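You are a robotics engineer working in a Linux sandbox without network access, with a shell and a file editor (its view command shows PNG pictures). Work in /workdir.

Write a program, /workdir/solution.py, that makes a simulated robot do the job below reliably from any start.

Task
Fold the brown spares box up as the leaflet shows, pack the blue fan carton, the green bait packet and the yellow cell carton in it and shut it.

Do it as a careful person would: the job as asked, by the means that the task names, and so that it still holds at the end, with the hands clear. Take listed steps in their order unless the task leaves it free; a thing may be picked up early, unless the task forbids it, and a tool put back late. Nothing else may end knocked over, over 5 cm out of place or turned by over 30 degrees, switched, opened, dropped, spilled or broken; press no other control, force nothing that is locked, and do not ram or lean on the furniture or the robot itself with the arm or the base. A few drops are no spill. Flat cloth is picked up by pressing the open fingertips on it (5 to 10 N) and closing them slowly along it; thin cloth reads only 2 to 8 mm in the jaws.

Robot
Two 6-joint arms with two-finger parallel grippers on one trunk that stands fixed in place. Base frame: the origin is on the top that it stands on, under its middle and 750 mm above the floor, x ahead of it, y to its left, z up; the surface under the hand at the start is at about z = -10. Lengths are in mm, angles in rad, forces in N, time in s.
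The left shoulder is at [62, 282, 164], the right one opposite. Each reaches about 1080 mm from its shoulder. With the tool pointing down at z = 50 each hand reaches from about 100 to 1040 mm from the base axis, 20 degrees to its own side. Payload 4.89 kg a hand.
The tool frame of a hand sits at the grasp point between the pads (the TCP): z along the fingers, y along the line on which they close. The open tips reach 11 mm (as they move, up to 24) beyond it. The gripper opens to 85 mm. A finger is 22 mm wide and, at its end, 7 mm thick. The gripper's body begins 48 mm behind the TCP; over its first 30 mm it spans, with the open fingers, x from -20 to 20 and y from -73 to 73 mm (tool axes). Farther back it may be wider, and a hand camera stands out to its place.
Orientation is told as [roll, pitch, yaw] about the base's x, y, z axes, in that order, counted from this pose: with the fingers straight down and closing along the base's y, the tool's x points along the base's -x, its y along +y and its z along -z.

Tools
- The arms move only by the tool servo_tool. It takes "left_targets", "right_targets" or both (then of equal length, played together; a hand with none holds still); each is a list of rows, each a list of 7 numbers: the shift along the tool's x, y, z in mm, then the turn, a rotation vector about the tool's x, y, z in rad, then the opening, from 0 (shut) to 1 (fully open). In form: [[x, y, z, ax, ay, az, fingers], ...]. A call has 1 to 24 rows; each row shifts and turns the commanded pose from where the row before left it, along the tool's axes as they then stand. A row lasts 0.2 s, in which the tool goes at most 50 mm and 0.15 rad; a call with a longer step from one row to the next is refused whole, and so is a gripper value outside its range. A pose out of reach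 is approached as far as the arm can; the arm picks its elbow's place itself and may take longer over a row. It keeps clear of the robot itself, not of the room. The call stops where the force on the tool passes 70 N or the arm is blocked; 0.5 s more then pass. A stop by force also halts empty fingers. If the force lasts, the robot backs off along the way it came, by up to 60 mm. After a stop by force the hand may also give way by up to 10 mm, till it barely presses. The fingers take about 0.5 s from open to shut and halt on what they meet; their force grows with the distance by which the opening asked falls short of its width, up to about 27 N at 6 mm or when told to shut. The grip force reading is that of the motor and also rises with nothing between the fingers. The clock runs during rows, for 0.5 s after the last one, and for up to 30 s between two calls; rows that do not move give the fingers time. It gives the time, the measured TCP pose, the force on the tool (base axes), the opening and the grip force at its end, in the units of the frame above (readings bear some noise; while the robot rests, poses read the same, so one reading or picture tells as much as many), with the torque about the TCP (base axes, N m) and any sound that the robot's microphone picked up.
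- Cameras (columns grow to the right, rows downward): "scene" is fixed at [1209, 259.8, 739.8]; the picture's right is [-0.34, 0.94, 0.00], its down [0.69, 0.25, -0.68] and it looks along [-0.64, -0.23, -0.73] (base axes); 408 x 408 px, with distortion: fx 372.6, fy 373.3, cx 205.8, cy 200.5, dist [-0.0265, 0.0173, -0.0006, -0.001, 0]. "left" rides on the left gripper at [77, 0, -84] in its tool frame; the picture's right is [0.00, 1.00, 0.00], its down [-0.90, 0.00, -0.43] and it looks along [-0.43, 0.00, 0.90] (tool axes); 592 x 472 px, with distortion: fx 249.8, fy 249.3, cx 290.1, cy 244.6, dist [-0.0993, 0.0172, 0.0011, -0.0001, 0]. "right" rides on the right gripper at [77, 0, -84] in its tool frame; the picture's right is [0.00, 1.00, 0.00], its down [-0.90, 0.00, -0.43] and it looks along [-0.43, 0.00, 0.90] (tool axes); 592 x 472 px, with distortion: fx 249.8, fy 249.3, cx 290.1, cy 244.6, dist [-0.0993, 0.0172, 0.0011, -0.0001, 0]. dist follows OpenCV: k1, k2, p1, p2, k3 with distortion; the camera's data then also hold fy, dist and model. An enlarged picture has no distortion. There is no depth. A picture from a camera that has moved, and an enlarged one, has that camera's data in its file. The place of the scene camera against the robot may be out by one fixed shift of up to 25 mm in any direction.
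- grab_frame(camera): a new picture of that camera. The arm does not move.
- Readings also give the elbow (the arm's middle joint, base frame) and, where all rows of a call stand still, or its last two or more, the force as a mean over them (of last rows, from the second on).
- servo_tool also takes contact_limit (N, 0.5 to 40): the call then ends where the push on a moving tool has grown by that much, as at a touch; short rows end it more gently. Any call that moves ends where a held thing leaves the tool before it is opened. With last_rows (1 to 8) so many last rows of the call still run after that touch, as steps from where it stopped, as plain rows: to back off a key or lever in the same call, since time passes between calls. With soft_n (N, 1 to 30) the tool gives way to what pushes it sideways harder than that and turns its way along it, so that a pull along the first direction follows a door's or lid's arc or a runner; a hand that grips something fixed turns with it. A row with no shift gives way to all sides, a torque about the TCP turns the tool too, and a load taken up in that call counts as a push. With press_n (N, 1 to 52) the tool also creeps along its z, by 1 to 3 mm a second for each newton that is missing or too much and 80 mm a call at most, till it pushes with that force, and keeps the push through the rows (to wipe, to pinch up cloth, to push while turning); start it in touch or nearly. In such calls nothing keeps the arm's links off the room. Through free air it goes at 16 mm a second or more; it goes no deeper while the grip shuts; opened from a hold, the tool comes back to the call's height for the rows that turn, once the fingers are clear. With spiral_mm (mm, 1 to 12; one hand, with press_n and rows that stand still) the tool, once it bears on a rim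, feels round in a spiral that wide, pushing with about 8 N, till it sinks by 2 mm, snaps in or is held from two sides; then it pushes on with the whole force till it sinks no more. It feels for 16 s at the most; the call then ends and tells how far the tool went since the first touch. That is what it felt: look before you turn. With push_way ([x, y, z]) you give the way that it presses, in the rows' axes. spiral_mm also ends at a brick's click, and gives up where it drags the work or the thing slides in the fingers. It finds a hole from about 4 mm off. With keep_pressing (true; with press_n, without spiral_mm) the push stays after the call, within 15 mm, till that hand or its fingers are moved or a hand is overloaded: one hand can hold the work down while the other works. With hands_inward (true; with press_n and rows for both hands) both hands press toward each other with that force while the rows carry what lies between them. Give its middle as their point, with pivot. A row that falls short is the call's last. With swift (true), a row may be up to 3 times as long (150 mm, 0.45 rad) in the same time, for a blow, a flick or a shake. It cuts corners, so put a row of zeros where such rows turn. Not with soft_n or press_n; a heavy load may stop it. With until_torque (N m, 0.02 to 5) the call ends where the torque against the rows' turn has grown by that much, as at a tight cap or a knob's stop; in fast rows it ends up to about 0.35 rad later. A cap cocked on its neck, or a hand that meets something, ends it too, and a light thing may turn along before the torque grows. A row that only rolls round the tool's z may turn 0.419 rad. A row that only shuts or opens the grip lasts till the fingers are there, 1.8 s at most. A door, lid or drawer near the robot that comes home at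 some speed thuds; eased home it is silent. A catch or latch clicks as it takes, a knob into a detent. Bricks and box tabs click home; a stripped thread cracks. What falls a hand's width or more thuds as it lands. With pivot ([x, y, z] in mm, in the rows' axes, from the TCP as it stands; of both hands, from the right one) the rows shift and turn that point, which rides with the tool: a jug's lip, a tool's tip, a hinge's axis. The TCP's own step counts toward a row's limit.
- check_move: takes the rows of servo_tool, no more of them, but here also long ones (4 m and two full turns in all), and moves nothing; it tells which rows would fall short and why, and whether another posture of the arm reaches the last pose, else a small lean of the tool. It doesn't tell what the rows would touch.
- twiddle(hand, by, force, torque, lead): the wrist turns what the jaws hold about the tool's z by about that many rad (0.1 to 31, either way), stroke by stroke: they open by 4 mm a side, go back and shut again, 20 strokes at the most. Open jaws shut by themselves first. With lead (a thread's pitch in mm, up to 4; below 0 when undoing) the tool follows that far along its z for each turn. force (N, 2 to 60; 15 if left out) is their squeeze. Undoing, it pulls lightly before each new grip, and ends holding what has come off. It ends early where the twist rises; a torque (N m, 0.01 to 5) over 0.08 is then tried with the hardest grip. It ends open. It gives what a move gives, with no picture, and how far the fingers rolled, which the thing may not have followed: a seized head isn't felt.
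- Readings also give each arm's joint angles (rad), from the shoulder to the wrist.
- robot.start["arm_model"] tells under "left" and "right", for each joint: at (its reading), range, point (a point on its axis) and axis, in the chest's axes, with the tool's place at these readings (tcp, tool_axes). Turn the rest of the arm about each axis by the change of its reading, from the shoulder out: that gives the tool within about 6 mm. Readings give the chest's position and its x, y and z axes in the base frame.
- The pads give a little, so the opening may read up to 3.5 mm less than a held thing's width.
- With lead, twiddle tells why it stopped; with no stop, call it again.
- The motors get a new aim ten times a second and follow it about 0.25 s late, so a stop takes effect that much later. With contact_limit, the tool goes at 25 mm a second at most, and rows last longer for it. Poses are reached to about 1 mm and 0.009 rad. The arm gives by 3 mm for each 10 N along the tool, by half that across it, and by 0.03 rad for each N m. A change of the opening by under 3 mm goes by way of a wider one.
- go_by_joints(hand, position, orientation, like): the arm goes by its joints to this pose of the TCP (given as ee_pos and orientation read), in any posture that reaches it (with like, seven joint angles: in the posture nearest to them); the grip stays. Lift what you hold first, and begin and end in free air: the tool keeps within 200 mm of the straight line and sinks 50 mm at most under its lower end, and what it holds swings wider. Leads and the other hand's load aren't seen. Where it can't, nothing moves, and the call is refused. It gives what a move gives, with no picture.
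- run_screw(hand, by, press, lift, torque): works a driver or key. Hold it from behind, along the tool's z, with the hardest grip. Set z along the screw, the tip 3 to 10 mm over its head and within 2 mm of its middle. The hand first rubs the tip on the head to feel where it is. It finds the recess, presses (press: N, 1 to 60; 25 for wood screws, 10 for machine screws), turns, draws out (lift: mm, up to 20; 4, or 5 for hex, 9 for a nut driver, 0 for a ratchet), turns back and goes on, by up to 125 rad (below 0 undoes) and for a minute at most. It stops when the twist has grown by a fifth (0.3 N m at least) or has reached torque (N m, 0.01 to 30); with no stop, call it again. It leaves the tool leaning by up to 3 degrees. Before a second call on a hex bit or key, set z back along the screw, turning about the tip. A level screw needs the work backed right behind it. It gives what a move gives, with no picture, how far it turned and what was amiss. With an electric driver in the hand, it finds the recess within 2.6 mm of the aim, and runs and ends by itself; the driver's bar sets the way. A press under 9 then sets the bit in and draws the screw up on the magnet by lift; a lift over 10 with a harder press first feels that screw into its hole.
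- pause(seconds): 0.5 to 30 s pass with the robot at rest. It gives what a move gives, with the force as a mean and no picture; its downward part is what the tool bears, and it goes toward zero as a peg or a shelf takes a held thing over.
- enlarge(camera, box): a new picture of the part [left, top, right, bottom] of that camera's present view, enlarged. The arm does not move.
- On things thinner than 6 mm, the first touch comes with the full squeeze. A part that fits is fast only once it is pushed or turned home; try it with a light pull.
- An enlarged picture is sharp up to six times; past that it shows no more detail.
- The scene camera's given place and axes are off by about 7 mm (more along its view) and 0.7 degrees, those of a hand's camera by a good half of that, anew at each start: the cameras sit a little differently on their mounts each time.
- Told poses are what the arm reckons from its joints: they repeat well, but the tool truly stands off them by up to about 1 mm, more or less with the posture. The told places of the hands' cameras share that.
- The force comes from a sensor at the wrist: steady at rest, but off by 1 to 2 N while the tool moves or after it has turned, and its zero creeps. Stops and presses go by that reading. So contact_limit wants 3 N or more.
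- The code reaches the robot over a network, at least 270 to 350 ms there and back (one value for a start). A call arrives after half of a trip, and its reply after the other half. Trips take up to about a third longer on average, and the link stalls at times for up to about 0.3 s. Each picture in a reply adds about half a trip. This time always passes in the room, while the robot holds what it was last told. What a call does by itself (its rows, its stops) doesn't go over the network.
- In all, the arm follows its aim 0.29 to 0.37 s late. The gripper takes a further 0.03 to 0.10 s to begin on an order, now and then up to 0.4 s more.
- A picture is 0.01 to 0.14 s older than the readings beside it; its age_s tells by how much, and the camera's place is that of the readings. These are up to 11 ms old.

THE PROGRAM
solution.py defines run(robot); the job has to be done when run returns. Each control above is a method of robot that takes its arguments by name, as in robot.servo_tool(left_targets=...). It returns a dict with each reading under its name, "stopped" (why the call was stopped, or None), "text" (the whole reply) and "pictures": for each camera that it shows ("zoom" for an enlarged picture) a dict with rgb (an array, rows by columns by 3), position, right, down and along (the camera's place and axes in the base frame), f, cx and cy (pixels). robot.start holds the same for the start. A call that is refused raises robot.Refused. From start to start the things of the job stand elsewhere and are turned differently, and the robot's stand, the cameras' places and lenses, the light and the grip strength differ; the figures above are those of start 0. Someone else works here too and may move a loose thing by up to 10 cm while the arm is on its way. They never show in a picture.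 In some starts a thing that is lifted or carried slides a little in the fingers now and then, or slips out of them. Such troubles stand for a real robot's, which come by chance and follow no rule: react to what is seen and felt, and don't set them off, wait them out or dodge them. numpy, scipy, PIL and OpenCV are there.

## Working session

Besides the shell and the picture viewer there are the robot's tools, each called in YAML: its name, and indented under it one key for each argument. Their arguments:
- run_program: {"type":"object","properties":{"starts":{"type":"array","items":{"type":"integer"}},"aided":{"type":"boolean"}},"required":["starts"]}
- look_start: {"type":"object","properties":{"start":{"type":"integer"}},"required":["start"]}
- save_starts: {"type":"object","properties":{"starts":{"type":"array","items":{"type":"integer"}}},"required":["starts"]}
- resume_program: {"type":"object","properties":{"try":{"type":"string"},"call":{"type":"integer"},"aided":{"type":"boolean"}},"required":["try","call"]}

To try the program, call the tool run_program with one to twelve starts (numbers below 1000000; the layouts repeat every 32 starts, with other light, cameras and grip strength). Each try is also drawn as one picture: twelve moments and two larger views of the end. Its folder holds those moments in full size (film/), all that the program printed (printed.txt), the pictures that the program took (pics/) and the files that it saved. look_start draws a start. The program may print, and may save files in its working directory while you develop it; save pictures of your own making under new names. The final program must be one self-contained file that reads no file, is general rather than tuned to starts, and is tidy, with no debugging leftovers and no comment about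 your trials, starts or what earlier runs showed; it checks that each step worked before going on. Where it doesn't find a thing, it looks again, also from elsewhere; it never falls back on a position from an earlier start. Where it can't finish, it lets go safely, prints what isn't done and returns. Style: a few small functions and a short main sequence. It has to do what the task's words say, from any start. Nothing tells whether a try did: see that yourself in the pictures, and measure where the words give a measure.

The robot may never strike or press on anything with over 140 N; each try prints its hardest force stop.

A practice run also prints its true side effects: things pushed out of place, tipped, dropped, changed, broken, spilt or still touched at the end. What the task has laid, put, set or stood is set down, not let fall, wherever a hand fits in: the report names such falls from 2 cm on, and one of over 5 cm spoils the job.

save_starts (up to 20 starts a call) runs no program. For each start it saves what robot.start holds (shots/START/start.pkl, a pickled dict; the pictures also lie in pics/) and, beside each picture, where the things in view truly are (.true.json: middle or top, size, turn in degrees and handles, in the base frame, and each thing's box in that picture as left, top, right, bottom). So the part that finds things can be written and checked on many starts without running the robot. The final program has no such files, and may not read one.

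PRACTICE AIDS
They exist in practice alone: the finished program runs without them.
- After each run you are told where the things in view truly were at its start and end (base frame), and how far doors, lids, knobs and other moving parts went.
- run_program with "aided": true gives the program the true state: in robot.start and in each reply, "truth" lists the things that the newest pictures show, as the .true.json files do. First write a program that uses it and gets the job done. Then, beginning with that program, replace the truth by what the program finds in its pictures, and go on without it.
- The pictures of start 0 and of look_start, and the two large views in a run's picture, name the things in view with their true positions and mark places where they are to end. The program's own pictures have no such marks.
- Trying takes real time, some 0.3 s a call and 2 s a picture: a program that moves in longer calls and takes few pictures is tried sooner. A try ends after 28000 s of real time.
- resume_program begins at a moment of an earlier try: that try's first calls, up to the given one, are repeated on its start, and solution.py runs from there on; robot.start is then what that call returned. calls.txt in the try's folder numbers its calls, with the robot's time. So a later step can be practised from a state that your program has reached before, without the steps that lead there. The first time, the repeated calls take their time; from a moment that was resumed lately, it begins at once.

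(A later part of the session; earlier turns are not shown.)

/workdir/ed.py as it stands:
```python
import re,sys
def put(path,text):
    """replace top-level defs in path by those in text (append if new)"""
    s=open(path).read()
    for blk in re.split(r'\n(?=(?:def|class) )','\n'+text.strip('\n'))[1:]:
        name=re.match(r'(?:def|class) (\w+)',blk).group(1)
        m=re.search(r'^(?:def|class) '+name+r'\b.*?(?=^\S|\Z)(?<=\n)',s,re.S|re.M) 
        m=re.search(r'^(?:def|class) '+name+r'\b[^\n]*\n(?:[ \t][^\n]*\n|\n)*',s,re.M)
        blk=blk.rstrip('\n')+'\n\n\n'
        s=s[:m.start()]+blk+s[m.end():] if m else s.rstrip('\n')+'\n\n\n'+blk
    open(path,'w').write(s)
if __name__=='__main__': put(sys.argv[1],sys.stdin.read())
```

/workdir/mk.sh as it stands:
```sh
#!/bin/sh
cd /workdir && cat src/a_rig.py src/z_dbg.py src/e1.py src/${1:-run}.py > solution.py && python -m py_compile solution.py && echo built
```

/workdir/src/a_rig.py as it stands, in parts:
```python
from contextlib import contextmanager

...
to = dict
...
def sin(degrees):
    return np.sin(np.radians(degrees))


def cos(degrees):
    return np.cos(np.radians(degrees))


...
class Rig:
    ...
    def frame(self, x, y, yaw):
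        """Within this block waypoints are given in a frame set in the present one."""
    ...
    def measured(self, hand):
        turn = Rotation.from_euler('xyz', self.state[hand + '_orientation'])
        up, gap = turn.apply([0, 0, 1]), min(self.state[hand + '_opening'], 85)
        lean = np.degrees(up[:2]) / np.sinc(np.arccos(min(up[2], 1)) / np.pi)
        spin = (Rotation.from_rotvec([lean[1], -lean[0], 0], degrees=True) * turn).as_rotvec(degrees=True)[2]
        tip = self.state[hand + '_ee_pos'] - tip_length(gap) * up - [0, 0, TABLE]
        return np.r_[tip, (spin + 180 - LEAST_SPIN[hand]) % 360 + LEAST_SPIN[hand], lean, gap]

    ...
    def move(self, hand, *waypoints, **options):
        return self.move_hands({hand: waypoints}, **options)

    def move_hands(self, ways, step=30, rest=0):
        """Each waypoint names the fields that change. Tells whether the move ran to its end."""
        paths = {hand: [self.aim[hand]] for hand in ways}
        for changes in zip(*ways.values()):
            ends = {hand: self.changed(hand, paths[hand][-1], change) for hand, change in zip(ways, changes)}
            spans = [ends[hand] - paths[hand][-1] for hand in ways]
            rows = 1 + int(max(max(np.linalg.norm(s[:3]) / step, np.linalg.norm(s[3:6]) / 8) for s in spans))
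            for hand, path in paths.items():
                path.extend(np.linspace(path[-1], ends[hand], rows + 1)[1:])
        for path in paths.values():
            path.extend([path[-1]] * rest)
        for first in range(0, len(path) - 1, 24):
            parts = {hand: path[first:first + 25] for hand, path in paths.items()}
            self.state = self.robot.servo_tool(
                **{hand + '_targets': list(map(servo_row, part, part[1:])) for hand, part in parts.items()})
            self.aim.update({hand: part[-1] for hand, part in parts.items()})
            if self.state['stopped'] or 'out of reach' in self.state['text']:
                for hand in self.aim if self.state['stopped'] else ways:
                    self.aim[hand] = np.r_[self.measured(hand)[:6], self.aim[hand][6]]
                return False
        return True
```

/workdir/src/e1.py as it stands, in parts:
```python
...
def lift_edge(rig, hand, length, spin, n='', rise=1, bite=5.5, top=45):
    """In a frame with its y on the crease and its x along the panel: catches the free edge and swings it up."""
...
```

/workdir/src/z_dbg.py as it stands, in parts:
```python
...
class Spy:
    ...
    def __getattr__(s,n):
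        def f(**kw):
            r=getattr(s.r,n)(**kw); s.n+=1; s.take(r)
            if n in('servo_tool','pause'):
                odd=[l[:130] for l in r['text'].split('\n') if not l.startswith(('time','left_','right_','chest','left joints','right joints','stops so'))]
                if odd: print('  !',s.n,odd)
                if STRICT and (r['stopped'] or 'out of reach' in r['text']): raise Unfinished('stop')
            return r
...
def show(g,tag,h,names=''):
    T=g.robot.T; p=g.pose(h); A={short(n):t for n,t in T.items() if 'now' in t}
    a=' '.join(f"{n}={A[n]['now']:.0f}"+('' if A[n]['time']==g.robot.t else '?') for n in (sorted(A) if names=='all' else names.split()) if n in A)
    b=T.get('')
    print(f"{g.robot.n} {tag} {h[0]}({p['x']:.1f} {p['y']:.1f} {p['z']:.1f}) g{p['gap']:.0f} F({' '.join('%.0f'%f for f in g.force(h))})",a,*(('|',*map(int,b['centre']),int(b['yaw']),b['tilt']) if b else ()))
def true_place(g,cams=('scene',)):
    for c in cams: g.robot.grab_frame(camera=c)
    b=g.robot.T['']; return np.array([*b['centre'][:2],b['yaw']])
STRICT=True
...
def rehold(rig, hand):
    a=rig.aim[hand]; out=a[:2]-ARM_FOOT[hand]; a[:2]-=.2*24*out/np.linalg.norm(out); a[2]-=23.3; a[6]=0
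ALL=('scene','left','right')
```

resume_program:
  try: "028_start25"
  call: 51
  aided: true

```text
start 25: the program ran to its end; ended at 245 s after 38 calls; force stops 0; side effects: spares box is still touched; picture: runs/033_start25/film.png
truly, at the start (base frame, mm): brown spares box middle [703.0, 31.0, -8.0], turned -90.0 degrees; blue fan carton middle [313.0, -34.0, 11.0], turned -82.0 degrees; brown spares box inside top [704.0, 31.0, -7.0], turned -90.0 degrees; green bait packet middle [397.0, -18.0, 11.0], turned -79.0 degrees; yellow cell carton middle [480.0, -2.0, 12.0], turned -76.0 degrees; brown spares box right front ear middle [615.0, -73.0, -8.0], turned to -0.0 degrees (shut 90.0, open 0.0); brown spares box left front ear middle [616.0, 135.0, -8.0], turned to -0.0 degrees (shut 90.0, open 0.0); narrow parts board middle [397.0, -18.0, -4.0], turned -79.0 degrees; brown spares box left side middle [703.0, 135.0, -8.0], turned to -0.0 degrees (shut 90.0, open 0.0); brown spares box right side middle [702.0, -73.0, -8.0], turned to -0.0 degrees (shut 90.0, open 0.0); brown spares box inner wall middle [567.0, 31.0, -8.0], turned to 0.0 degrees (shut 90.0, open 0.0); brown spares box wall top middle [592.0, 31.0, -8.0], turned to -0.0 degrees (shut 90.0, open 0.0); brown spares box front wall middle [618.0, 31.0, -8.0], turned to -0.0 degrees (shut 90.0, open 0.0); box leaflet middle [864.0, -276.0, 123.0], turned 174.0 degrees; brown spares box left back ear middle [787.0, 135.0, -8.0], turned to 0.0 degrees (shut 90.0, open 0.0); brown spares box right back ear middle [786.0, -73.0, -8.0], turned to 0.0 degrees (shut 90.0, open 0.0)
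truly, at the end (base frame, mm): brown spares box middle [718.0, 129.0, -9.0], turned -19.0 degrees; blue fan carton middle [313.0, -34.0, 11.0], turned -82.0 degrees; brown spares box inside top [719.0, 131.0, -7.0], turned -19.0 degrees; green bait packet middle [397.0, -18.0, 11.0], turned -79.0 degrees; yellow cell carton middle [480.0, -2.0, 12.0], turned -76.0 degrees; brown spares box front wall middle [690.0, 50.0, -8.0], turned to 0.2 degrees (shut 90.0, open 0.0); brown spares box back wall middle [746.0, 209.0, -8.0], turned to 1.1 degrees (shut 90.0, open 0.0); brown spares box left front ear middle [645.0, 88.0, 16.0], turned to 79.7 degrees (shut 90.0, open 0.0); brown spares box right front ear middle [749.0, 51.0, 16.0], turned to 78.5 degrees (shut 90.0, open 0.0); brown spares box right back ear middle [796.0, 172.0, 16.0], turned to 70.9 degrees (shut 90.0, open 0.0); brown spares box wall top middle [681.0, 26.0, -8.0], turned to 5.3 degrees (shut 90.0, open 0.0); brown spares box left back ear middle [685.0, 213.0, 15.0], turned to 69.0 degrees (shut 90.0, open 0.0); brown spares box inner wall middle [673.0, 2.0, -6.0], turned to -1.5 degrees (shut 90.0, open 0.0); brown spares box right side middle [797.0, 102.0, 14.0], turned to 85.5 degrees (shut 90.0, open 0.0); brown spares box left side middle [640.0, 157.0, 14.0], turned to 86.1 degrees (shut 90.0, open 0.0); brown spares box lid middle [773.0, 283.0, -7.0], turned to -0.2 degrees (shut 90.0, open 0.0)
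truly, parts that move: brown spares box right front ear turns from 90 (shut) to 0 (open) degrees: -0 at the start, -16.6 to 135.6 on the way, 78.5 at the end; brown spares box left front ear turns from 90 (shut) to 0 (open) degrees: -0 at the start, -17.9 to 136.7 on the way, 79.7 at the end; brown spares box left side turns from 90 (shut) to 0 (open) degrees: -0 at the start, -0 to 87.7 on the way, 86.1 at the end; brown spares box right side turns from 90 (shut) to 0 (open) degrees: -0 at the start, -0 to 87.8 on the way, 85.5 at the end; brown spares box inner wall turns from 90 (shut) to 0 (open) degrees: 0 at the start, -1.5 to 0 on the way, -1.5 at the end; brown spares box wall top turns from 90 (shut) to 0 (open) degrees: -0 at the start, -0 to 5.3 on the way, 5.3 at the end; brown spares box front wall turns from 90 (shut) to 0 (open) degrees: -0 at the start, -0.1 to 0.4 on the way, 0.2 at the end; brown spares box left back ear turns from 90 (shut) to 0 (open) degrees: 0 at the start, 0 to 69.1 on the way, 69 at the end
4 ear r(47.2 -40.3 5.7) g0 F(2 1 -0) rfe=135 ls=88 rs=87 | 717 127 -9 -20 0
5 rel r(64.2 -93.3 68.8) g0 F(2 1 -0) rfe=79 ls=88 rs=86 | 717 127 -9 -20 0
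8 ear r(-47.2 -40.2 5.4) g0 F(2 -1 0) lfe=137 ls=87 rs=86 | 717 128 -9 -20 0
9 rel r(-64.5 -92.6 68.8) g0 F(2 -1 -0) lfe=80 ls=86 rs=86 | 717 128 -9 -20 0
14 edge r(105.5 0.7 -0.0) g0 F(18 0 13) fw=-0 wt=-0 iw=0 | 718 128 -9 -19 0
15 top r(82.9 -0.6 48.4) g0 F(-0 2 -1) fw=0 wt=5 iw=-2 | 718 129 -9 -19 0
17  r(73.2 -0.1 56.0) g0 F(-0 3 -1) fw=0 wt=5 iw=-2 ls=86 rs=86 lfe=80 rfe=78 | 718 129 -9 -19 0
18  r(64.3 0.0 55.5) g0 F(0 2 -1) fw=0 wt=5 iw=-2 ls=86 rs=86 lfe=80 rfe=78 | 718 129 -9 -19 0
19  r(55.6 -0.5 49.6) g0 F(0 2 -1) fw=0 wt=5 iw=-2 ls=86 rs=86 lfe=80 rfe=78 | 718 129 -9 -19 0
20  r(40.7 -0.1 58.5) g0 F(-0 2 -1) fw=0 wt=5 iw=-2 ls=86 rs=86 lfe=80 rfe=78 | 718 129 -9 -19 0
21  r(25.2 -0.5 63.9) g0 F(-0 2 -0) fw=0 wt=5 iw=-2 ls=86 rs=86 lfe=80 rfe=78 | 718 129 -9 -19 0
22  r(10.0 -0.2 65.0) g0 F(0 2 -1) fw=0 wt=5 iw=-2 ls=86 rs=86 lfe=80 rfe=78 | 718 129 -9 -19 0
23  r(-5.0 0.5 60.9) g0 F(0 2 -0) fw=0 wt=5 iw=-2 ls=86 rs=86 lfe=80 rfe=78 | 718 129 -9 -19 0
24  r(-17.1 -0.4 54.1) g0 F(-0 2 -0) fw=0 wt=5 iw=-2 ls=86 rs=86 lfe=80 rfe=78 | 718 129 -9 -19 0
25  r(-20.4 -0.7 47.0) g0 F(-0 2 -0) fw=0 wt=5 iw=-2 ls=86 rs=86 lfe=80 rfe=78 | 718 129 -9 -19 0
26  r(-20.5 -0.5 41.6) g0 F(0 2 -0) fw=0 wt=5 iw=-2 ls=86 rs=86 lfe=80 rfe=78 | 718 129 -9 -19 0
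27  r(-0.5 -40.9 41.1) g0 F(-1 0 -0) fw=0 wt=5 iw=-2 ls=86 rs=86 lfe=80 rfe=78 | 718 129 -9 -19 0
28  r(-0.1 -42.3 41.1) g20 F(-1 -0 -0) fw=0 wt=5 iw=-2 ls=86 rs=86 lfe=80 rfe=78 | 718 129 -9 -19 0
29  r(-0.3 -44.5 41.3) g40 F(-1 0 -0) fw=0 wt=5 iw=-2 ls=86 rs=86 lfe=80 rfe=78 | 718 129 -9 -19 0
30  r(0.3 -43.7 33.7) g38 F(-1 -0 -0) fw=0 wt=5 iw=-2 ls=86 rs=86 lfe=80 rfe=78 | 718 129 -9 -19 0
31  r(-0.2 -44.4 25.9) g35 F(-1 -0 0) fw=0 wt=5 iw=-2 ls=86 rs=86 lfe=80 rfe=78 | 718 129 -9 -19 0
32  r(-0.6 -46.9 19.6) g28 F(-1 0 -1) fw=0 wt=5 iw=-2 ls=86 rs=86 lfe=80 rfe=78 | 718 129 -9 -19 0
33  r(-0.2 -51.3 14.6) g20 F(-1 -0 0) fw=0 wt=5 iw=-2 ls=86 rs=86 lfe=80 rfe=78 | 718 129 -9 -19 0
34  r(-0.0 -54.8 9.5) g14 F(-1 0 0) fw=0 wt=5 iw=-2 ls=86 rs=86 lfe=80 rfe=78 | 718 129 -9 -19 0
35  r(0.1 -56.7 10.0) g0 F(-1 0 0) fw=0 wt=5 iw=-2 ls=86 rs=86 lfe=80 rfe=78 | 718 129 -9 -19 0
```

```bash
cd /workdir; python ed.py src/e1.py <<'E'
def front(rig, dz=0):
    N='fw wt iw ls rs lfe rfe'
    with rig.frame(0, -61.6, -90):
        c = lift_edge(rig, 'right', 93.4, 0, 'fw wt iw', top=12)
        rig.move('right', to(x=c + 97, z=13), to(z=1), step=2); show(rig, 'back', 'right', N)
        rig.robot.grab_frame(camera='right')
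        for u, z in ((88, 3), (86, 14), (79, 30), (68, 42), (57, 48), (45, 51), (30, 60), (15, 65), (0, 66), (-15, 63), (-27, 56), (-31, 49), (-31, 43)):
            rig.move('right', to(x=c + u, z=z + dz), step=4); show(rig, '', 'right', N)
    for w in (to(spin=180), to(y=-44, gap=20), to(y=-46, gap=40), to(y=-45, z=36, gap=38), to(y=-46, z=28, gap=35), to(y=-49, z=22, gap=28), to(y=-53, z=16, gap=20), to(y=-56, z=12, gap=14), to(y=-58.3, gap=0)):
        rig.move('right', w, step=3); show(rig, '', 'right', N)
    rig.place = true_place(rig, ALL)
E
cat > src/run.py <<'E'
def main(rig):
    rehold(rig,'left'); rig.place = true_place(rig, ALL)
    front(rig)
E
./mk.sh
```

```text
built
```

resume_program:
  try: "033_start25"
  call: 60
  aided: true

```text
start 25: the program ran to its end; ended at 251 s after 33 calls; force stops 0; side effects: spares box is still touched; picture: runs/034_start25/film.png
truly, at the start (base frame, mm): brown spares box middle [703.0, 31.0, -8.0], turned -90.0 degrees; blue fan carton middle [313.0, -34.0, 11.0], turned -82.0 degrees; brown spares box inside top [704.0, 31.0, -7.0], turned -90.0 degrees; green bait packet middle [397.0, -18.0, 11.0], turned -79.0 degrees; yellow cell carton middle [480.0, -2.0, 12.0], turned -76.0 degrees; brown spares box right front ear middle [615.0, -73.0, -8.0], turned to -0.0 degrees (shut 90.0, open 0.0); brown spares box left front ear middle [616.0, 135.0, -8.0], turned to -0.0 degrees (shut 90.0, open 0.0); narrow parts board middle [397.0, -18.0, -4.0], turned -79.0 degrees; brown spares box left side middle [703.0, 135.0, -8.0], turned to -0.0 degrees (shut 90.0, open 0.0); brown spares box right side middle [702.0, -73.0, -8.0], turned to -0.0 degrees (shut 90.0, open 0.0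); brown spares box inner wall middle [567.0, 31.0, -8.0], turned to 0.0 degrees (shut 90.0, open 0.0); brown spares box wall top middle [592.0, 31.0, -8.0], turned to -0.0 degrees (shut 90.0, open 0.0); brown spares box front wall middle [618.0, 31.0, -8.0], turned to -0.0 degrees (shut 90.0, open 0.0); box leaflet middle [864.0, -276.0, 123.0], turned 174.0 degrees; brown spares box left back ear middle [787.0, 135.0, -8.0], turned to 0.0 degrees (shut 90.0, open 0.0); brown spares box right back ear middle [786.0, -73.0, -8.0], turned to 0.0 degrees (shut 90.0, open 0.0)
truly, at the end (base frame, mm): brown spares box middle [719.0, 130.0, -9.0], turned -19.0 degrees; blue fan carton middle [313.0, -34.0, 11.0], turned -82.0 degrees; brown spares box inside top [719.0, 131.0, -7.0], turned -19.0 degrees; green bait packet middle [397.0, -18.0, 11.0], turned -79.0 degrees; yellow cell carton middle [480.0, -2.0, 12.0], turned -76.0 degrees; brown spares box front wall middle [691.0, 50.0, -8.0], turned to 0.8 degrees (shut 90.0, open 0.0); brown spares box back wall middle [747.0, 209.0, -8.0], turned to 1.2 degrees (shut 90.0, open 0.0); brown spares box left front ear middle [646.0, 88.0, 16.0], turned to 79.7 degrees (shut 90.0, open 0.0); brown spares box right front ear middle [750.0, 51.0, 16.0], turned to 78.5 degrees (shut 90.0, open 0.0); brown spares box wall top middle [682.0, 26.0, -7.0], turned to 11.9 degrees (shut 90.0, open 0.0); brown spares box right back ear middle [797.0, 173.0, 16.0], turned to 70.9 degrees (shut 90.0, open 0.0); brown spares box left back ear middle [685.0, 213.0, 15.0], turned to 69.0 degrees (shut 90.0, open 0.0); brown spares box inner wall middle [674.0, 2.0, -1.0], turned to 1.1 degrees (shut 90.0, open 0.0); brown spares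 box right side middle [797.0, 102.0, 14.0], turned to 85.5 degrees (shut 90.0, open 0.0); brown spares box left side middle [640.0, 157.0, 14.0], turned to 86.1 degrees (shut 90.0, open 0.0); brown spares box lid middle [773.0, 284.0, -7.0], turned to -0.2 degrees (shut 90.0, open 0.0)
truly, parts that move: brown spares box right front ear turns from 90 (shut) to 0 (open) degrees: -0 at the start, -16.6 to 135.6 on the way, 78.5 at the end; brown spares box left front ear turns from 90 (shut) to 0 (open) degrees: -0 at the start, -17.9 to 136.7 on the way, 79.7 at the end; brown spares box left side turns from 90 (shut) to 0 (open) degrees: -0 at the start, -0 to 87.7 on the way, 86.1 at the end; brown spares box right side turns from 90 (shut) to 0 (open) degrees: -0 at the start, -0 to 87.8 on the way, 85.5 at the end; brown spares box inner wall turns from 90 (shut) to 0 (open) degrees: 0 at the start, 0 to 15.8 on the way, 1.1 at the end; brown spares box wall top turns from 90 (shut) to 0 (open) degrees: -0 at the start, -0 to 21.3 on the way, 11.9 at the end; brown spares box front wall turns from 90 (shut) to 0 (open) degrees: -0 at the start, -0.1 to 3.6 on the way, 0.8 at the end; brown spares box left back ear turns from 90 (shut) to 0 (open) degrees: 0 at the start, 0 to 69.1 on the way, 69 at the end
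5 edge r(105.6 0.8 -0.1) g0 F(17 -1 12) fw=-0 wt=-0 iw=0 | 718 128 -9 -19 0
6 top r(103.1 0.6 15.1) g0 F(13 1 0) fw=4 wt=6 iw=5 | 718 129 -9 -20 0
7 back r(108.9 -0.3 0.5) g0 F(0 2 -0) fw=0 wt=1 iw=1 ls=86 rs=86 lfe=80 rfe=79 | 718 129 -9 -20 0
9  r(104.5 -0.2 1.9) g0 F(13 0 -1) fw=0 wt=1 iw=1 ls=86 rs=86 lfe=80 rfe=79 | 718 129 -9 -19 0
10  r(102.6 0.4 13.8) g0 F(13 2 0) fw=3 wt=6 iw=5 ls=86 rs=86 lfe=80 rfe=78 | 718 129 -9 -19 0
11  r(94.1 0.7 31.2) g0 F(10 0 3) fw=1 wt=21 iw=16 ls=86 rs=86 lfe=80 rfe=78 | 719 130 -9 -19 0
12  r(80.1 -0.2 41.5) g0 F(0 2 -1) fw=1 wt=12 iw=1 ls=86 rs=86 lfe=80 rfe=78 | 719 130 -9 -19 0
13  r(68.8 0.3 47.7) g0 F(-0 2 -0) fw=1 wt=12 iw=1 ls=86 rs=86 lfe=80 rfe=78 | 719 130 -9 -19 0
14  r(56.9 -0.3 51.3) g0 F(0 2 -0) fw=1 wt=12 iw=1 ls=86 rs=86 lfe=80 rfe=78 | 719 130 -9 -19 0
15  r(41.6 0.5 60.3) g0 F(0 2 -1) fw=1 wt=12 iw=1 ls=86 rs=86 lfe=80 rfe=78 | 719 130 -9 -19 0
16  r(26.1 -0.2 65.7) g0 F(0 2 -0) fw=1 wt=12 iw=1 ls=86 rs=86 lfe=80 rfe=78 | 719 130 -9 -19 0
17  r(11.2 -0.3 66.3) g0 F(0 2 -0) fw=1 wt=12 iw=1 ls=86 rs=86 lfe=80 rfe=78 | 719 130 -9 -19 0
18  r(-3.9 -0.6 62.6) g0 F(0 2 -1) fw=1 wt=12 iw=1 ls=86 rs=86 lfe=80 rfe=78 | 719 130 -9 -19 0
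19  r(-16.4 -0.6 55.3) g0 F(0 2 -0) fw=1 wt=12 iw=1 ls=86 rs=86 lfe=80 rfe=78 | 719 130 -9 -19 0
20  r(-19.8 -0.8 48.3) g0 F(0 2 -0) fw=1 wt=12 iw=1 ls=86 rs=86 lfe=80 rfe=78 | 719 130 -9 -19 0
21  r(-19.7 -0.7 42.7) g0 F(0 2 -0) fw=1 wt=12 iw=1 ls=86 rs=86 lfe=80 rfe=78 | 719 130 -9 -19 0
22  r(-0.7 -41.9 42.3) g0 F(-1 -0 0) fw=1 wt=12 iw=1 ls=86 rs=86 lfe=80 rfe=78 | 719 130 -9 -19 0
23  r(-0.2 -43.1 42.5) g20 F(-1 -0 -0) fw=1 wt=12 iw=1 ls=86 rs=86 lfe=80 rfe=78 | 719 130 -9 -19 0
24  r(-0.3 -45.1 42.7) g40 F(-1 0 -0) fw=1 wt=12 iw=1 ls=86 rs=86 lfe=80 rfe=78 | 719 130 -9 -19 0
25  r(0.1 -44.3 35.5) g38 F(-1 -0 -0) fw=1 wt=12 iw=1 ls=86 rs=86 lfe=80 rfe=78 | 719 130 -9 -19 0
26  r(-0.5 -45.1 27.8) g35 F(-1 0 0) fw=1 wt=12 iw=1 ls=86 rs=86 lfe=80 rfe=78 | 719 130 -9 -19 0
27  r(-0.3 -47.6 21.5) g28 F(-1 -0 -0) fw=1 wt=12 iw=1 ls=86 rs=86 lfe=80 rfe=78 | 719 130 -9 -19 0
28  r(-0.0 -51.8 15.1) g20 F(-1 0 0) fw=1 wt=12 iw=1 ls=86 rs=86 lfe=80 rfe=78 | 719 130 -9 -19 0
29  r(-0.5 -54.7 11.2) g14 F(-1 0 0) fw=1 wt=12 iw=1 ls=86 rs=86 lfe=80 rfe=78 | 719 130 -9 -19 0
30  r(-0.5 -57.1 11.3) g0 F(-1 0 -0) fw=1 wt=12 iw=1 ls=86 rs=86 lfe=80 rfe=78 | 719 130 -9 -19 0
```

```bash
cd /workdir; python ed.py src/e1.py <<'E'
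def front(rig, dz=0):
    N='fw wt iw ls rs lfe rfe'
    with rig.frame(0, -61.6, -90):
        c = lift_edge(rig, 'right', 93.4, 0, 'fw wt iw', rise=.9, top=40)
        rig.move('right', to(x=c + 88, z=28), to(x=c + 98, z=13), to(z=2), step=6); show(rig, 'back', 'right', N)
        rig.robot.grab_frame(camera='right')
        for u, z in ((91, 2), (85, 8), (77, 22), (68, 33), (57, 42), (45, 48), (30, 58), (15, 63), (0, 65), (-15, 62), (-26, 56), (-31, 49), (-31, 43)):
            rig.move('right', to(x=c + u, z=z + dz), step=4); show(rig, '', 'right', N)
    for w in (to(spin=180), to(y=-44, gap=20), to(y=-46, gap=40), to(y=-45, z=36, gap=38), to(y=-46, z=28, gap=35), to(y=-49, z=22, gap=28), to(y=-53, z=16, gap=20), to(y=-56, z=12, gap=14), to(y=-58.3, gap=0)):
        rig.move('right', w, step=3); show(rig, '', 'right', N)
    rig.place = true_place(rig, ALL)
E
./mk.sh
```

```text
built
```

resume_program:
  try: "033_start25"
  call: 60
  aided: true

```text
start 25: the program ran to its end; ended at 252 s after 31 calls; force stops 1, the hardest at 72 N; side effects: spares box is still touched; spares box inner is still touched; picture: runs/035_start25/film.png
truly, at the start (base frame, mm): brown spares box middle [703.0, 31.0, -8.0], turned -90.0 degrees; blue fan carton middle [313.0, -34.0, 11.0], turned -82.0 degrees; brown spares box inside top [704.0, 31.0, -7.0], turned -90.0 degrees; green bait packet middle [397.0, -18.0, 11.0], turned -79.0 degrees; yellow cell carton middle [480.0, -2.0, 12.0], turned -76.0 degrees; brown spares box right front ear middle [615.0, -73.0, -8.0], turned to -0.0 degrees (shut 90.0, open 0.0); brown spares box left front ear middle [616.0, 135.0, -8.0], turned to -0.0 degrees (shut 90.0, open 0.0); narrow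 parts board middle [397.0, -18.0, -4.0], turned -79.0 degrees; brown spares box left side middle [703.0, 135.0, -8.0], turned to -0.0 degrees (shut 90.0, open 0.0); brown spares box right side middle [702.0, -73.0, -8.0], turned to -0.0 degrees (shut 90.0, open 0.0); brown spares box inner wall middle [567.0, 31.0, -8.0], turned to 0.0 degrees (shut 90.0, open 0.0); brown spares box wall top middle [592.0, 31.0, -8.0], turned to -0.0 degrees (shut 90.0, open 0.0); brown spares box front wall middle [618.0, 31.0, -8.0], turned to -0.0 degrees (shut 90.0, open 0.0); box leaflet middle [864.0, -276.0, 123.0], turned 174.0 degrees; brown spares box left back ear middle [787.0, 135.0, -8.0], turned to 0.0 degrees (shut 90.0, open 0.0); brown spares box right back ear middle [786.0, -73.0, -8.0], turned to 0.0 degrees (shut 90.0, open 0.0)
truly, at the end (base frame, mm): brown spares box middle [719.0, 130.0, -8.0], turned -19.0 degrees; blue fan carton middle [313.0, -34.0, 11.0], turned -82.0 degrees; brown spares box inside top [720.0, 132.0, -7.0], turned -19.0 degrees; green bait packet middle [397.0, -18.0, 11.0], turned -79.0 degrees; yellow cell carton middle [480.0, -2.0, 12.0], turned -76.0 degrees; brown spares box wall top middle [697.0, 67.0, 36.0], turned to 97.0 degrees (shut 90.0, open 0.0); brown spares box inner wall middle [705.0, 91.0, 36.0], turned to 5.2 degrees (shut 90.0, open 0.0); brown spares box back wall middle [747.0, 210.0, -8.0], turned to 0.2 degrees (shut 90.0, open 0.0); brown spares box front wall middle [697.0, 68.0, 14.0], turned to 79.3 degrees (shut 90.0, open 0.0); brown spares box right back ear middle [795.0, 174.0, 14.0], turned to 70.9 degrees (shut 90.0, open 0.0); brown spares box left back ear middle [687.0, 213.0, 14.0], turned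 to 69.0 degrees (shut 90.0, open 0.0); brown spares box left front ear middle [650.0, 92.0, 14.0], turned to 89.2 degrees (shut 90.0, open 0.0); brown spares box right front ear middle [749.0, 57.0, 14.0], turned to 89.3 degrees (shut 90.0, open 0.0); brown spares box right side middle [796.0, 103.0, 14.0], turned to 90.0 degrees (shut 90.0, open 0.0); brown spares box left side middle [642.0, 157.0, 14.0], turned to 90.0 degrees (shut 90.0, open 0.0); brown spares box lid middle [773.0, 284.0, -8.0], turned to -0.2 degrees (shut 90.0, open 0.0)
truly, parts that move: brown spares box right front ear turns from 90 (shut) to 0 (open) degrees: -0 at the start, -0 to 94.6 on the way, 89.3 at the end; brown spares box left front ear turns from 90 (shut) to 0 (open) degrees: -0 at the start, -0 to 93.5 on the way, 89.2 at the end; brown spares box left side turns from 90 (shut) to 0 (open) degrees: -0 at the start, -0 to 90.4 on the way, 90 at the end; brown spares box right side turns from 90 (shut) to 0 (open) degrees: -0 at the start, -0 to 90.4 on the way, 90 at the end; brown spares box inner wall turns from 90 (shut) to 0 (open) degrees: 0 at the start, -1.4 to 14.7 on the way, 5.2 at the end; brown spares box wall top turns from 90 (shut) to 0 (open) degrees: -0 at the start, -0 to 97.5 on the way, 97 at the end; brown spares box front wall turns from 90 (shut) to 0 (open) degrees: -0 at the start, -0.1 to 79.3 on the way, 79.3 at the end; brown spares box left back ear turns from 90 (shut) to 0 (open) degrees: 0 at the start, 0 to 69 on the way, 69 at the end
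5 edge r(105.6 0.5 -0.2) g0 F(17 -1 12) fw=-0 wt=-0 iw=0 | 718 128 -9 -19 0
7 top r(79.7 -0.3 49.5) g0 F(0 2 -0) fw=-0 wt=11 iw=-1 | 718 129 -9 -20 0
8 back r(109.9 -0.1 1.2) g0 F(0 2 -0) fw=-0 wt=11 iw=-1 ls=86 rs=86 lfe=80 rfe=78 | 718 129 -9 -20 0
10  r(103.6 0.1 1.9) g0 F(4 3 1) fw=-0 wt=11 iw=-1 ls=86 rs=86 lfe=80 rfe=78 | 718 129 -9 -20 0
11  r(102.0 0.3 7.6) g0 F(15 0 2) fw=-0 wt=15 iw=2 ls=86 rs=86 lfe=80 rfe=78 | 718 129 -9 -19 0
12  r(91.0 0.7 22.6) g0 F(8 2 3) fw=-0 wt=32 iw=12 ls=86 rs=86 lfe=80 rfe=78 | 719 130 -9 -19 0
13  r(80.8 0.4 33.3) g0 F(4 2 2) fw=3 wt=44 iw=13 ls=86 rs=86 lfe=80 rfe=78 | 719 130 -9 -19 0
14  r(69.7 -0.0 42.3) g0 F(4 3 1) fw=9 wt=52 iw=13 ls=86 rs=86 lfe=80 rfe=78 | 719 130 -9 -19 0
15  r(57.7 0.2 47.2) g0 F(3 3 -0) fw=12 wt=62 iw=13 ls=86 rs=86 lfe=80 rfe=78 | 719 130 -9 -19 0
16  r(42.6 0.1 57.9) g0 F(3 3 -0) fw=27 wt=66 iw=11 ls=86 rs=86 lfe=80 rfe=78 | 719 130 -9 -19 0
17  r(27.0 0.6 63.0) g0 F(2 3 1) fw=39 wt=71 iw=10 ls=85 rs=84 lfe=80 rfe=80 | 719 130 -9 -19 0
18  r(11.2 -0.6 65.3) g0 F(2 2 1) fw=52 wt=74 iw=9 ls=84 rs=83 lfe=82 rfe=82 | 719 130 -9 -19 0
19  r(-3.8 -0.2 61.8) g0 F(2 2 2) fw=63 wt=80 iw=9 ls=83 rs=82 lfe=84 rfe=84 | 719 130 -9 -19 0
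20  r(-15.7 -0.4 56.7) g0 F(2 2 3) fw=74 wt=82 iw=9 ls=83 rs=83 lfe=93 rfe=95 | 719 130 -9 -19 0
21  r(-20.6 -0.3 48.8) g0 F(1 3 3) fw=78 wt=90 iw=10 ls=88 rs=88 lfe=94 rfe=94 | 719 130 -9 -19 0
22  r(-21.0 -0.4 46.7) g0 F(0 3 10) fw=79 wt=96 iw=8 ls=90 rs=90 lfe=91 rfe=91 | 719 130 -9 -19 0
23  r(0.3 -40.9 46.4) g0 F(0 -2 8) fw=79 wt=96 iw=8 ls=90 rs=90 lfe=89 rfe=89 | 719 130 -9 -19 0
24  r(-0.1 -41.2 46.6) g20 F(-1 1 9) fw=75 wt=96 iw=10 ls=90 rs=90 lfe=89 rfe=89 | 719 130 -9 -19 0
25  r(0.1 -42.6 46.4) g41 F(0 2 8) fw=75 wt=96 iw=10 ls=90 rs=90 lfe=89 rfe=89 | 719 130 -9 -19 0
26  r(0.1 -42.7 46.3) g39 F(-3 -3 21) fw=75 wt=96 iw=10 ls=90 rs=90 lfe=89 rfe=89 | 719 130 -9 -19 0
27  r(0.2 -42.9 46.3) g37 F(-6 -4 36) fw=75 wt=96 iw=10 ls=90 rs=90 lfe=89 rfe=89 | 719 130 -9 -19 0
28  r(0.3 -44.7 46.6) g30 F(-7 -3 47) fw=75 wt=97 iw=9 ls=90 rs=90 lfe=89 rfe=89 | 719 130 -9 -19 0
29  r(0.4 -48.5 46.5) g22 F(-8 -5 57) fw=75 wt=97 iw=8 ls=90 rs=90 lfe=90 rfe=90 | 719 130 -9 -19 0
30  r(0.8 -50.8 46.4) g17 F(-9 -4 65) fw=76 wt=98 iw=7 ls=90 rs=90 lfe=90 rfe=90 | 719 130 -9 -19 0
  ! 31 ['stopped in row 1 (right hand): the force on the tool passed its limit at 72 N (the readings are from after the stop); the commande']
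UNFINISHED stop
```

```bash
cd /workdir && python ed.py src/e1.py <<'E'
def front(rig, dz=0):
    N='fw wt iw ls rs lfe rfe'
    with rig.frame(0, -61.6, -90):
        c = lift_edge(rig, 'right', 93.4, 0, 'fw wt iw', rise=.88, top=40)
        rig.move('right', to(x=c + 88, z=28), to(x=c + 98, z=13), to(z=2), step=6); show(rig, 'back', 'right', N)
        rig.robot.grab_frame(camera='right')
        for u, z in ((90, 2), (85, 14), (78, 29), (69, 40), (58, 48), (45, 53), (30, 62), (15, 67), (0, 69), (-15, 66), (-28, 58), (-33, 50), (-33, 43)):
            rig.move('right', to(x=c + u, z=z + dz), step=4); show(rig, '', 'right', N)
    def jaws(outer, inner, z, lean=0):
        gap = (inner - outer) / cos(lean)
        return to(y=(outer + inner) / 2, z=z - gap / 2 * sin(lean), lean_y=-lean, gap=gap)
    for w in (to(spin=180), jaws(-56,-38,43), jaws(-84,-37,43), jaws(-84,-37,43,14), jaws(-63,-30,43,16), jaws(-63,-30,34,10), jaws(-63,-31,26,4), jaws(-63,-36,20), jaws(-63,-43,14), jaws(-63,-49,12), to(y=-58.3, gap=0)):
        rig.move('right', w, step=3); show(rig, '', 'right', N)
    rig.place = true_place(rig, ALL)
E
./mk.sh
```

```text
built
```

resume_program:
  try: "033_start25"
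  call: 60
  aided: true

```text
start 25: the program ran to its end; ended at 248 s after 27 calls; force stops 0; side effects: spares box is still touched; spares box front is still touched; spares box inner is still touched; picture: runs/036_start25/film.png
truly, at the start (base frame, mm): brown spares box middle [703.0, 31.0, -8.0], turned -90.0 degrees; blue fan carton middle [313.0, -34.0, 11.0], turned -82.0 degrees; brown spares box inside top [704.0, 31.0, -7.0], turned -90.0 degrees; green bait packet middle [397.0, -18.0, 11.0], turned -79.0 degrees; yellow cell carton middle [480.0, -2.0, 12.0], turned -76.0 degrees; brown spares box right front ear middle [615.0, -73.0, -8.0], turned to -0.0 degrees (shut 90.0, open 0.0); brown spares box left front ear middle [616.0, 135.0, -8.0], turned to -0.0 degrees (shut 90.0, open 0.0); narrow parts board middle [397.0, -18.0, -4.0], turned -79.0 degrees; brown spares box left side middle [703.0, 135.0, -8.0], turned to -0.0 degrees (shut 90.0, open 0.0); brown spares box right side middle [702.0, -73.0, -8.0], turned to -0.0 degrees (shut 90.0, open 0.0); brown spares box inner wall middle [567.0, 31.0, -8.0], turned to 0.0 degrees (shut 90.0, open 0.0); brown spares box wall top middle [592.0, 31.0, -8.0], turned to -0.0 degrees (shut 90.0, open 0.0); brown spares box front wall middle [618.0, 31.0, -8.0], turned to -0.0 degrees (shut 90.0, open 0.0); box leaflet middle [864.0, -276.0, 123.0], turned 174.0 degrees; brown spares box left back ear middle [787.0, 135.0, -8.0], turned to 0.0 degrees (shut 90.0, open 0.0); brown spares box right back ear middle [786.0, -73.0, -8.0], turned to 0.0 degrees (shut 90.0, open 0.0)
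truly, at the end (base frame, mm): brown spares box middle [718.0, 130.0, -8.0], turned -19.0 degrees; blue fan carton middle [313.0, -34.0, 11.0], turned -82.0 degrees; brown spares box inside top [719.0, 131.0, -7.0], turned -19.0 degrees; green bait packet middle [397.0, -18.0, 11.0], turned -79.0 degrees; yellow cell carton middle [480.0, -2.0, 12.0], turned -76.0 degrees; brown spares box wall top middle [698.0, 71.0, 36.0], turned to 94.2 degrees (shut 90.0, open 0.0); brown spares box inner wall middle [706.0, 95.0, 34.0], turned to 7.9 degrees (shut 90.0, open 0.0); brown spares box front wall middle [697.0, 70.0, 14.0], turned to 84.9 degrees (shut 90.0, open 0.0); brown spares box back wall middle [747.0, 209.0, -8.0], turned to 0.1 degrees (shut 90.0, open 0.0); brown spares box right back ear middle [795.0, 173.0, 14.0], turned to 70.9 degrees (shut 90.0, open 0.0); brown spares box left front ear middle [649.0, 92.0, 14.0], turned to 89.3 degrees (shut 90.0, open 0.0); brown spares box left back ear middle [686.0, 212.0, 14.0], turned to 69.0 degrees (shut 90.0, open 0.0); brown spares box right front ear middle [749.0, 57.0, 14.0], turned to 89.3 degrees (shut 90.0, open 0.0); brown spares box right side middle [795.0, 102.0, 14.0], turned to 89.8 degrees (shut 90.0, open 0.0); brown spares box left side middle [642.0, 157.0, 14.0], turned to 89.7 degrees (shut 90.0, open 0.0); brown spares box lid middle [773.0, 284.0, -9.0], turned to -0.2 degrees (shut 90.0, open 0.0)
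truly, parts that move: brown spares box right front ear turns from 90 (shut) to 0 (open) degrees: -0 at the start, -0 to 93.8 on the way, 89.3 at the end; brown spares box left front ear turns from 90 (shut) to 0 (open) degrees: -0 at the start, -0 to 92.7 on the way, 89.3 at the end; brown spares box left side turns from 90 (shut) to 0 (open) degrees: -0 at the start, -0 to 90.1 on the way, 89.7 at the end; brown spares box right side turns from 90 (shut) to 0 (open) degrees: -0 at the start, -0 to 90.1 on the way, 89.8 at the end; brown spares box inner wall turns from 90 (shut) to 0 (open) degrees: 0 at the start, -1.1 to 14 on the way, 7.9 at the end; brown spares box wall top turns from 90 (shut) to 0 (open) degrees: -0 at the start, -0 to 95.9 on the way, 94.2 at the end; brown spares box front wall turns from 90 (shut) to 0 (open) degrees: -0 at the start, -0.1 to 85 on the way, 84.9 at the end; brown spares box left back ear turns from 90 (shut) to 0 (open) degrees: 0 at the start, 0 to 69 on the way, 69 at the end
5 edge r(105.6 0.5 -0.2) g0 F(17 -1 12) fw=-0 wt=-0 iw=0 | 718 128 -9 -19 0
7 top r(79.4 0.1 48.4) g0 F(0 2 -0) fw=0 wt=11 iw=-1 | 718 129 -9 -20 0
8 back r(110.0 -0.2 2.0) g0 F(-0 2 -0) fw=0 wt=11 iw=-1 ls=86 rs=86 lfe=80 rfe=78 | 718 129 -9 -20 0
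10  r(103.6 -0.2 1.8) g0 F(5 2 1) fw=-0 wt=11 iw=-1 ls=86 rs=86 lfe=80 rfe=78 | 718 129 -9 -20 0
11  r(99.8 -0.2 14.2) g0 F(9 -0 2) fw=-0 wt=20 iw=5 ls=86 rs=86 lfe=80 rfe=78 | 718 129 -9 -19 0
12  r(91.9 -0.1 29.4) g0 F(7 0 2) fw=3 wt=30 iw=11 ls=86 rs=86 lfe=80 rfe=78 | 718 129 -9 -19 0
13  r(82.6 0.1 40.5) g0 F(6 2 2) fw=7 wt=38 iw=13 ls=86 rs=86 lfe=80 rfe=78 | 718 129 -9 -19 0
14  r(70.7 -0.0 48.4) g0 F(3 1 0) fw=10 wt=50 iw=13 ls=86 rs=86 lfe=80 rfe=78 | 718 130 -9 -19 0
15  r(58.0 0.4 53.3) g0 F(3 2 0) fw=13 wt=62 iw=13 ls=86 rs=86 lfe=80 rfe=78 | 718 130 -9 -19 0
16  r(42.9 -0.1 61.8) g0 F(3 2 -1) fw=25 wt=67 iw=11 ls=86 rs=86 lfe=80 rfe=78 | 718 130 -9 -19 0
17  r(27.2 0.0 67.2) g0 F(2 3 -0) fw=37 wt=71 iw=10 ls=86 rs=85 lfe=80 rfe=79 | 718 130 -9 -19 0
18  r(11.8 -0.3 69.3) g0 F(2 2 1) fw=49 wt=73 iw=9 ls=84 rs=83 lfe=82 rfe=81 | 718 130 -9 -19 0
19  r(-3.4 -0.6 65.9) g0 F(2 2 1) fw=60 wt=78 iw=9 ls=83 rs=82 lfe=84 rfe=83 | 718 130 -9 -19 0
20  r(-16.7 -0.3 59.4) g0 F(1 2 3) fw=70 wt=83 iw=9 ls=83 rs=82 lfe=90 rfe=92 | 718 130 -9 -19 0
21  r(-21.7 -0.3 50.6) g0 F(1 1 3) fw=74 wt=91 iw=10 ls=88 rs=88 lfe=93 rfe=94 | 718 130 -9 -19 0
22  r(-22.2 -0.5 47.0) g0 F(-1 3 9) fw=74 wt=96 iw=10 ls=90 rs=90 lfe=90 rfe=91 | 718 130 -9 -19 0
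23  r(0.0 -39.2 46.9) g0 F(0 -0 8) fw=74 wt=95 iw=11 ls=90 rs=90 lfe=90 rfe=91 | 718 130 -9 -19 0
24  r(-0.3 -43.9 47.5) g18 F(-1 3 9) fw=71 wt=94 iw=14 ls=90 rs=90 lfe=88 rfe=88 | 718 130 -9 -19 0
25  r(0.0 -57.8 47.1) g48 F(-1 4 9) fw=71 wt=94 iw=14 ls=90 rs=90 lfe=88 rfe=88 | 718 130 -9 -19 0
26  r(0.1 -58.1 40.4) g50 F(-2 3 7) fw=71 wt=94 iw=14 ls=90 rs=90 lfe=88 rfe=88 | 718 130 -9 -19 0
  ! 27 ['stopped in row 5 (right hand): the held thing left the tool; the commanded pose is now the measured one']
UNFINISHED stop
```

```bash
cd /workdir; python - <<'E'
s=open('src/a_rig.py').read()
a=s.index('        for first in range(0, len(path) - 1, 24):')
s=s[:a]+'''        return self.play(paths)

    def play(self, paths):
        """Card that slides off open fingers counts as a lost load and ends a call; the move is then taken up again."""
        while max(map(len, paths.values())) > 1:
            rows = {hand + '_targets': list(map(servo_row, path, path[1:25])) for hand, path in paths.items()}
            self.state = self.robot.servo_tool(**rows)
            lost = re.search(r'row (\\d+).*left the tool', self.state['text'])
            if not lost and (self.state['stopped'] or 'out of reach' in self.state['text']):
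                for hand in self.aim if self.state['stopped'] else paths:
                    self.aim[hand] = np.r_[self.measured(hand)[:6], self.aim[hand][6]]
                return False
            done = int(lost[1]) if lost else max(map(len, rows.values()))
            paths = {hand: path[done:] for hand, path in paths.items()}
            self.aim.update({hand: path[0] for hand, path in paths.items()})
            if lost:
                length = max(map(len, paths.values()))
                paths = {hand: [*np.linspace(np.r_[self.measured(hand)[:6], aim[6]], aim, 5), *paths.get(hand, [aim] * length)]
                         for hand, aim in self.aim.items()}
        return True


'''
s=s.replace('from contextlib','import re\nfrom contextlib')
open('src/a_rig.py','w').write(s)
s=open('src/z_dbg.py').read()
s=s.replace("if STRICT and (r['stopped'] or","if STRICT and 'left the tool' not in r['text'] and (r['stopped'] or")
open('src/z_dbg.py','w').write(s)
s=open('src/e1.py').read()
s=s.replace("((90, 2), (85, 14), (78, 29), (69, 40), (58, 48), (45, 53), (30, 62), (15, 67), (0, 69), (-15, 66), (-28, 58), (-33, 50), (-33, 43))","((90, 2), (85, 14), (78, 26), (68, 34), (57, 39), (45, 42), (30, 53), (15, 59), (0, 62), (-15, 61), (-26, 57), (-31, 50), (-31, 43))")
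open('src/e1.py','w').write(s)
E
./mk.sh
```

```text
built
```

resume_program:
  try: "033_start25"
  call: 60
  aided: true

```text
start 25: the program ran to its end; ended at 267 s after 39 calls; force stops 0; side effects: spares box is still touched; spares box front is still touched; spares box inner is still touched; picture: runs/037_start25/film.png
truly, at the start (base frame, mm): brown spares box middle [703.0, 31.0, -8.0], turned -90.0 degrees; blue fan carton middle [313.0, -34.0, 11.0], turned -82.0 degrees; brown spares box inside top [704.0, 31.0, -7.0], turned -90.0 degrees; green bait packet middle [397.0, -18.0, 11.0], turned -79.0 degrees; yellow cell carton middle [480.0, -2.0, 12.0], turned -76.0 degrees; brown spares box right front ear middle [615.0, -73.0, -8.0], turned to -0.0 degrees (shut 90.0, open 0.0); brown spares box left front ear middle [616.0, 135.0, -8.0], turned to -0.0 degrees (shut 90.0, open 0.0); narrow parts board middle [397.0, -18.0, -4.0], turned -79.0 degrees; brown spares box left side middle [703.0, 135.0, -8.0], turned to -0.0 degrees (shut 90.0, open 0.0); brown spares box right side middle [702.0, -73.0, -8.0], turned to -0.0 degrees (shut 90.0, open 0.0); brown spares box inner wall middle [567.0, 31.0, -8.0], turned to 0.0 degrees (shut 90.0, open 0.0); brown spares box wall top middle [592.0, 31.0, -8.0], turned to -0.0 degrees (shut 90.0, open 0.0); brown spares box front wall middle [618.0, 31.0, -8.0], turned to -0.0 degrees (shut 90.0, open 0.0); box leaflet middle [864.0, -276.0, 123.0], turned 174.0 degrees; brown spares box left back ear middle [787.0, 135.0, -8.0], turned to 0.0 degrees (shut 90.0, open 0.0); brown spares box right back ear middle [786.0, -73.0, -8.0], turned to 0.0 degrees (shut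 90.0, open 0.0)
truly, at the end (base frame, mm): brown spares box middle [718.0, 129.0, -9.0], turned -20.0 degrees; blue fan carton middle [313.0, -34.0, 11.0], turned -82.0 degrees; brown spares box inside top [719.0, 131.0, -7.0], turned -20.0 degrees; green bait packet middle [397.0, -18.0, 11.0], turned -79.0 degrees; yellow cell carton middle [480.0, -2.0, 12.0], turned -76.0 degrees; brown spares box wall top middle [699.0, 74.0, 37.0], turned to 84.9 degrees (shut 90.0, open 0.0); brown spares box inner wall middle [702.0, 83.0, 16.0], turned to 79.3 degrees (shut 90.0, open 0.0); brown spares box front wall middle [698.0, 71.0, 14.0], turned to 88.5 degrees (shut 90.0, open 0.0); brown spares box back wall middle [747.0, 209.0, -8.0], turned to 1.8 degrees (shut 90.0, open 0.0); brown spares box left front ear middle [649.0, 92.0, 14.0], turned to 89.5 degrees (shut 90.0, open 0.0); brown spares box right back ear middle [795.0, 173.0, 14.0], turned to 70.9 degrees (shut 90.0, open 0.0); brown spares box left back ear middle [687.0, 212.0, 14.0], turned to 69.0 degrees (shut 90.0, open 0.0); brown spares box right side middle [795.0, 102.0, 14.0], turned to 90.0 degrees (shut 90.0, open 0.0); brown spares box left side middle [642.0, 157.0, 14.0], turned to 90.0 degrees (shut 90.0, open 0.0); brown spares box lid middle [773.0, 283.0, -6.0], turned to -0.2 degrees (shut 90.0, open 0.0); brown spares box right lid wing middle [862.0, 254.0, -6.0], turned to 0.0 degrees (shut 90.0, open 0.0)
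truly, parts that move: brown spares box right front ear turns from 90 (shut) to 0 (open) degrees: -0 at the start, -0 to 96.4 on the way, 89.5 at the end; brown spares box left front ear turns from 90 (shut) to 0 (open) degrees: -0 at the start, -0 to 95 on the way, 89.5 at the end; brown spares box left side turns from 90 (shut) to 0 (open) degrees: -0 at the start, -0 to 90.1 on the way, 90 at the end; brown spares box right side turns from 90 (shut) to 0 (open) degrees: -0 at the start, -0 to 90.1 on the way, 90 at the end; brown spares box inner wall turns from 90 (shut) to 0 (open) degrees: 0 at the start, 0 to 79.3 on the way, 79.3 at the end; brown spares box wall top turns from 90 (shut) to 0 (open) degrees: -0 at the start, -0 to 98.5 on the way, 84.9 at the end; brown spares box front wall turns from 90 (shut) to 0 (open) degrees: -0 at the start, -0.1 to 90.6 on the way, 88.5 at the end; brown spares box left back ear turns from 90 (shut) to 0 (open) degrees: 0 at the start, 0 to 69 on the way, 69 at the end
90.6 0.1 26.1) g0 F(4 2 0) fw=6 wt=29 iw=10 ls=86 rs=86 lfe=80 rfe=78 | 718 129 -9 -19 0
13  r(80.8 0.2 34.6) g0 F(5 1 2) fw=7 wt=39 iw=14 ls=86 rs=86 lfe=80 rfe=78 | 718 129 -9 -19 0
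14  r(69.1 0.1 39.4) g0 F(4 2 1) fw=8 wt=53 iw=14 ls=86 rs=86 lfe=80 rfe=78 | 718 129 -9 -19 0
15  r(57.0 -0.2 42.7) g0 F(3 2 0) fw=10 wt=65 iw=14 ls=86 rs=86 lfe=80 rfe=78 | 718 129 -9 -19 0
16  r(42.6 -0.3 53.2) g0 F(3 2 -1) fw=25 wt=70 iw=12 ls=86 rs=86 lfe=80 rfe=78 | 718 129 -9 -19 0
17  r(26.9 0.2 59.6) g0 F(3 2 0) fw=40 wt=74 iw=11 ls=85 rs=84 lfe=80 rfe=80 | 718 129 -9 -19 0
18  r(12.0 -0.2 62.7) g0 F(2 2 1) fw=53 wt=74 iw=11 ls=84 rs=83 lfe=83 rfe=82 | 718 130 -9 -19 0
19  r(-3.9 -0.4 61.5) g0 F(2 2 2) fw=67 wt=75 iw=10 ls=83 rs=82 lfe=85 rfe=85 | 718 130 -9 -19 0
20  r(-14.9 -0.3 58.5) g0 F(2 2 2) fw=78 wt=74 iw=10 ls=83 rs=82 lfe=92 rfe=93 | 718 130 -9 -19 0
21  r(-20.6 -0.3 52.0) g0 F(1 3 4) fw=83 wt=80 iw=12 ls=86 rs=86 lfe=95 rfe=96 | 718 130 -9 -19 0
22  r(-20.8 -0.4 47.9) g0 F(0 3 9) fw=82 wt=89 iw=10 ls=88 rs=88 lfe=91 rfe=92 | 718 130 -9 -19 0
23  r(-0.1 -41.4 45.7) g0 F(0 0 4) fw=84 wt=94 iw=9 ls=90 rs=90 lfe=89 rfe=89 | 718 130 -9 -19 0
24  r(-0.3 -43.5 46.6) g18 F(-1 4 6) fw=76 wt=96 iw=10 ls=90 rs=90 lfe=89 rfe=89 | 718 130 -9 -20 0
25  r(-0.3 -57.6 46.5) g48 F(-1 3 5) fw=75 wt=95 iw=12 ls=90 rs=90 lfe=89 rfe=89 | 718 130 -9 -20 0
26  r(-0.4 -58.2 39.5) g50 F(-3 2 5) fw=75 wt=94 iw=12 ls=90 rs=90 lfe=89 rfe=89 | 718 129 -9 -20 0
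27  r(-0.2 -45.7 39.7) g35 F(-0 -2 3) fw=87 wt=90 iw=9 ls=90 rs=90 lfe=89 rfe=89 | 718 129 -9 -20 0
28  r(0.0 -44.7 33.0) g34 F(-0 2 3) fw=90 wt=98 iw=14 ls=90 rs=90 lfe=90 rfe=90 | 718 130 -9 -20 0
29  r(-0.1 -45.2 28.2) g32 F(-1 0 5) fw=91 wt=98 iw=25 ls=90 rs=90 lfe=90 rfe=90 | 718 129 -9 -20 0
  ! 30 ['stopped in row 2 (right hand): the held thing left the tool; the commanded pose is now the measured one']
31  r(-0.5 -48.6 21.7) g27 F(-1 3 4) fw=90 wt=98 iw=45 ls=90 rs=90 lfe=90 rfe=90 | 718 130 -9 -20 0
  ! 32 ['stopped in row 3 (right hand): the held thing left the tool; the commanded pose is now the measured one']
  ! 33 ['stopped in row 5 (right hand): the held thing left the tool; the commanded pose is now the measured one']
34  r(-0.3 -51.0 17.3) g21 F(-1 4 6) fw=90 wt=98 iw=59 ls=90 rs=90 lfe=90 rfe=90 | 719 129 -9 -20 0
35  r(-0.0 -52.0 17.3) g20 F(-0 9 9) fw=89 wt=93 iw=66 ls=90 rs=90 lfe=90 rfe=90 | 719 129 -9 -20 0
36  r(-0.1 -53.0 18.0) g18 F(-1 13 9) fw=88 wt=86 iw=77 ls=90 rs=90 lfe=90 rfe=90 | 718 129 -9 -20 0
```

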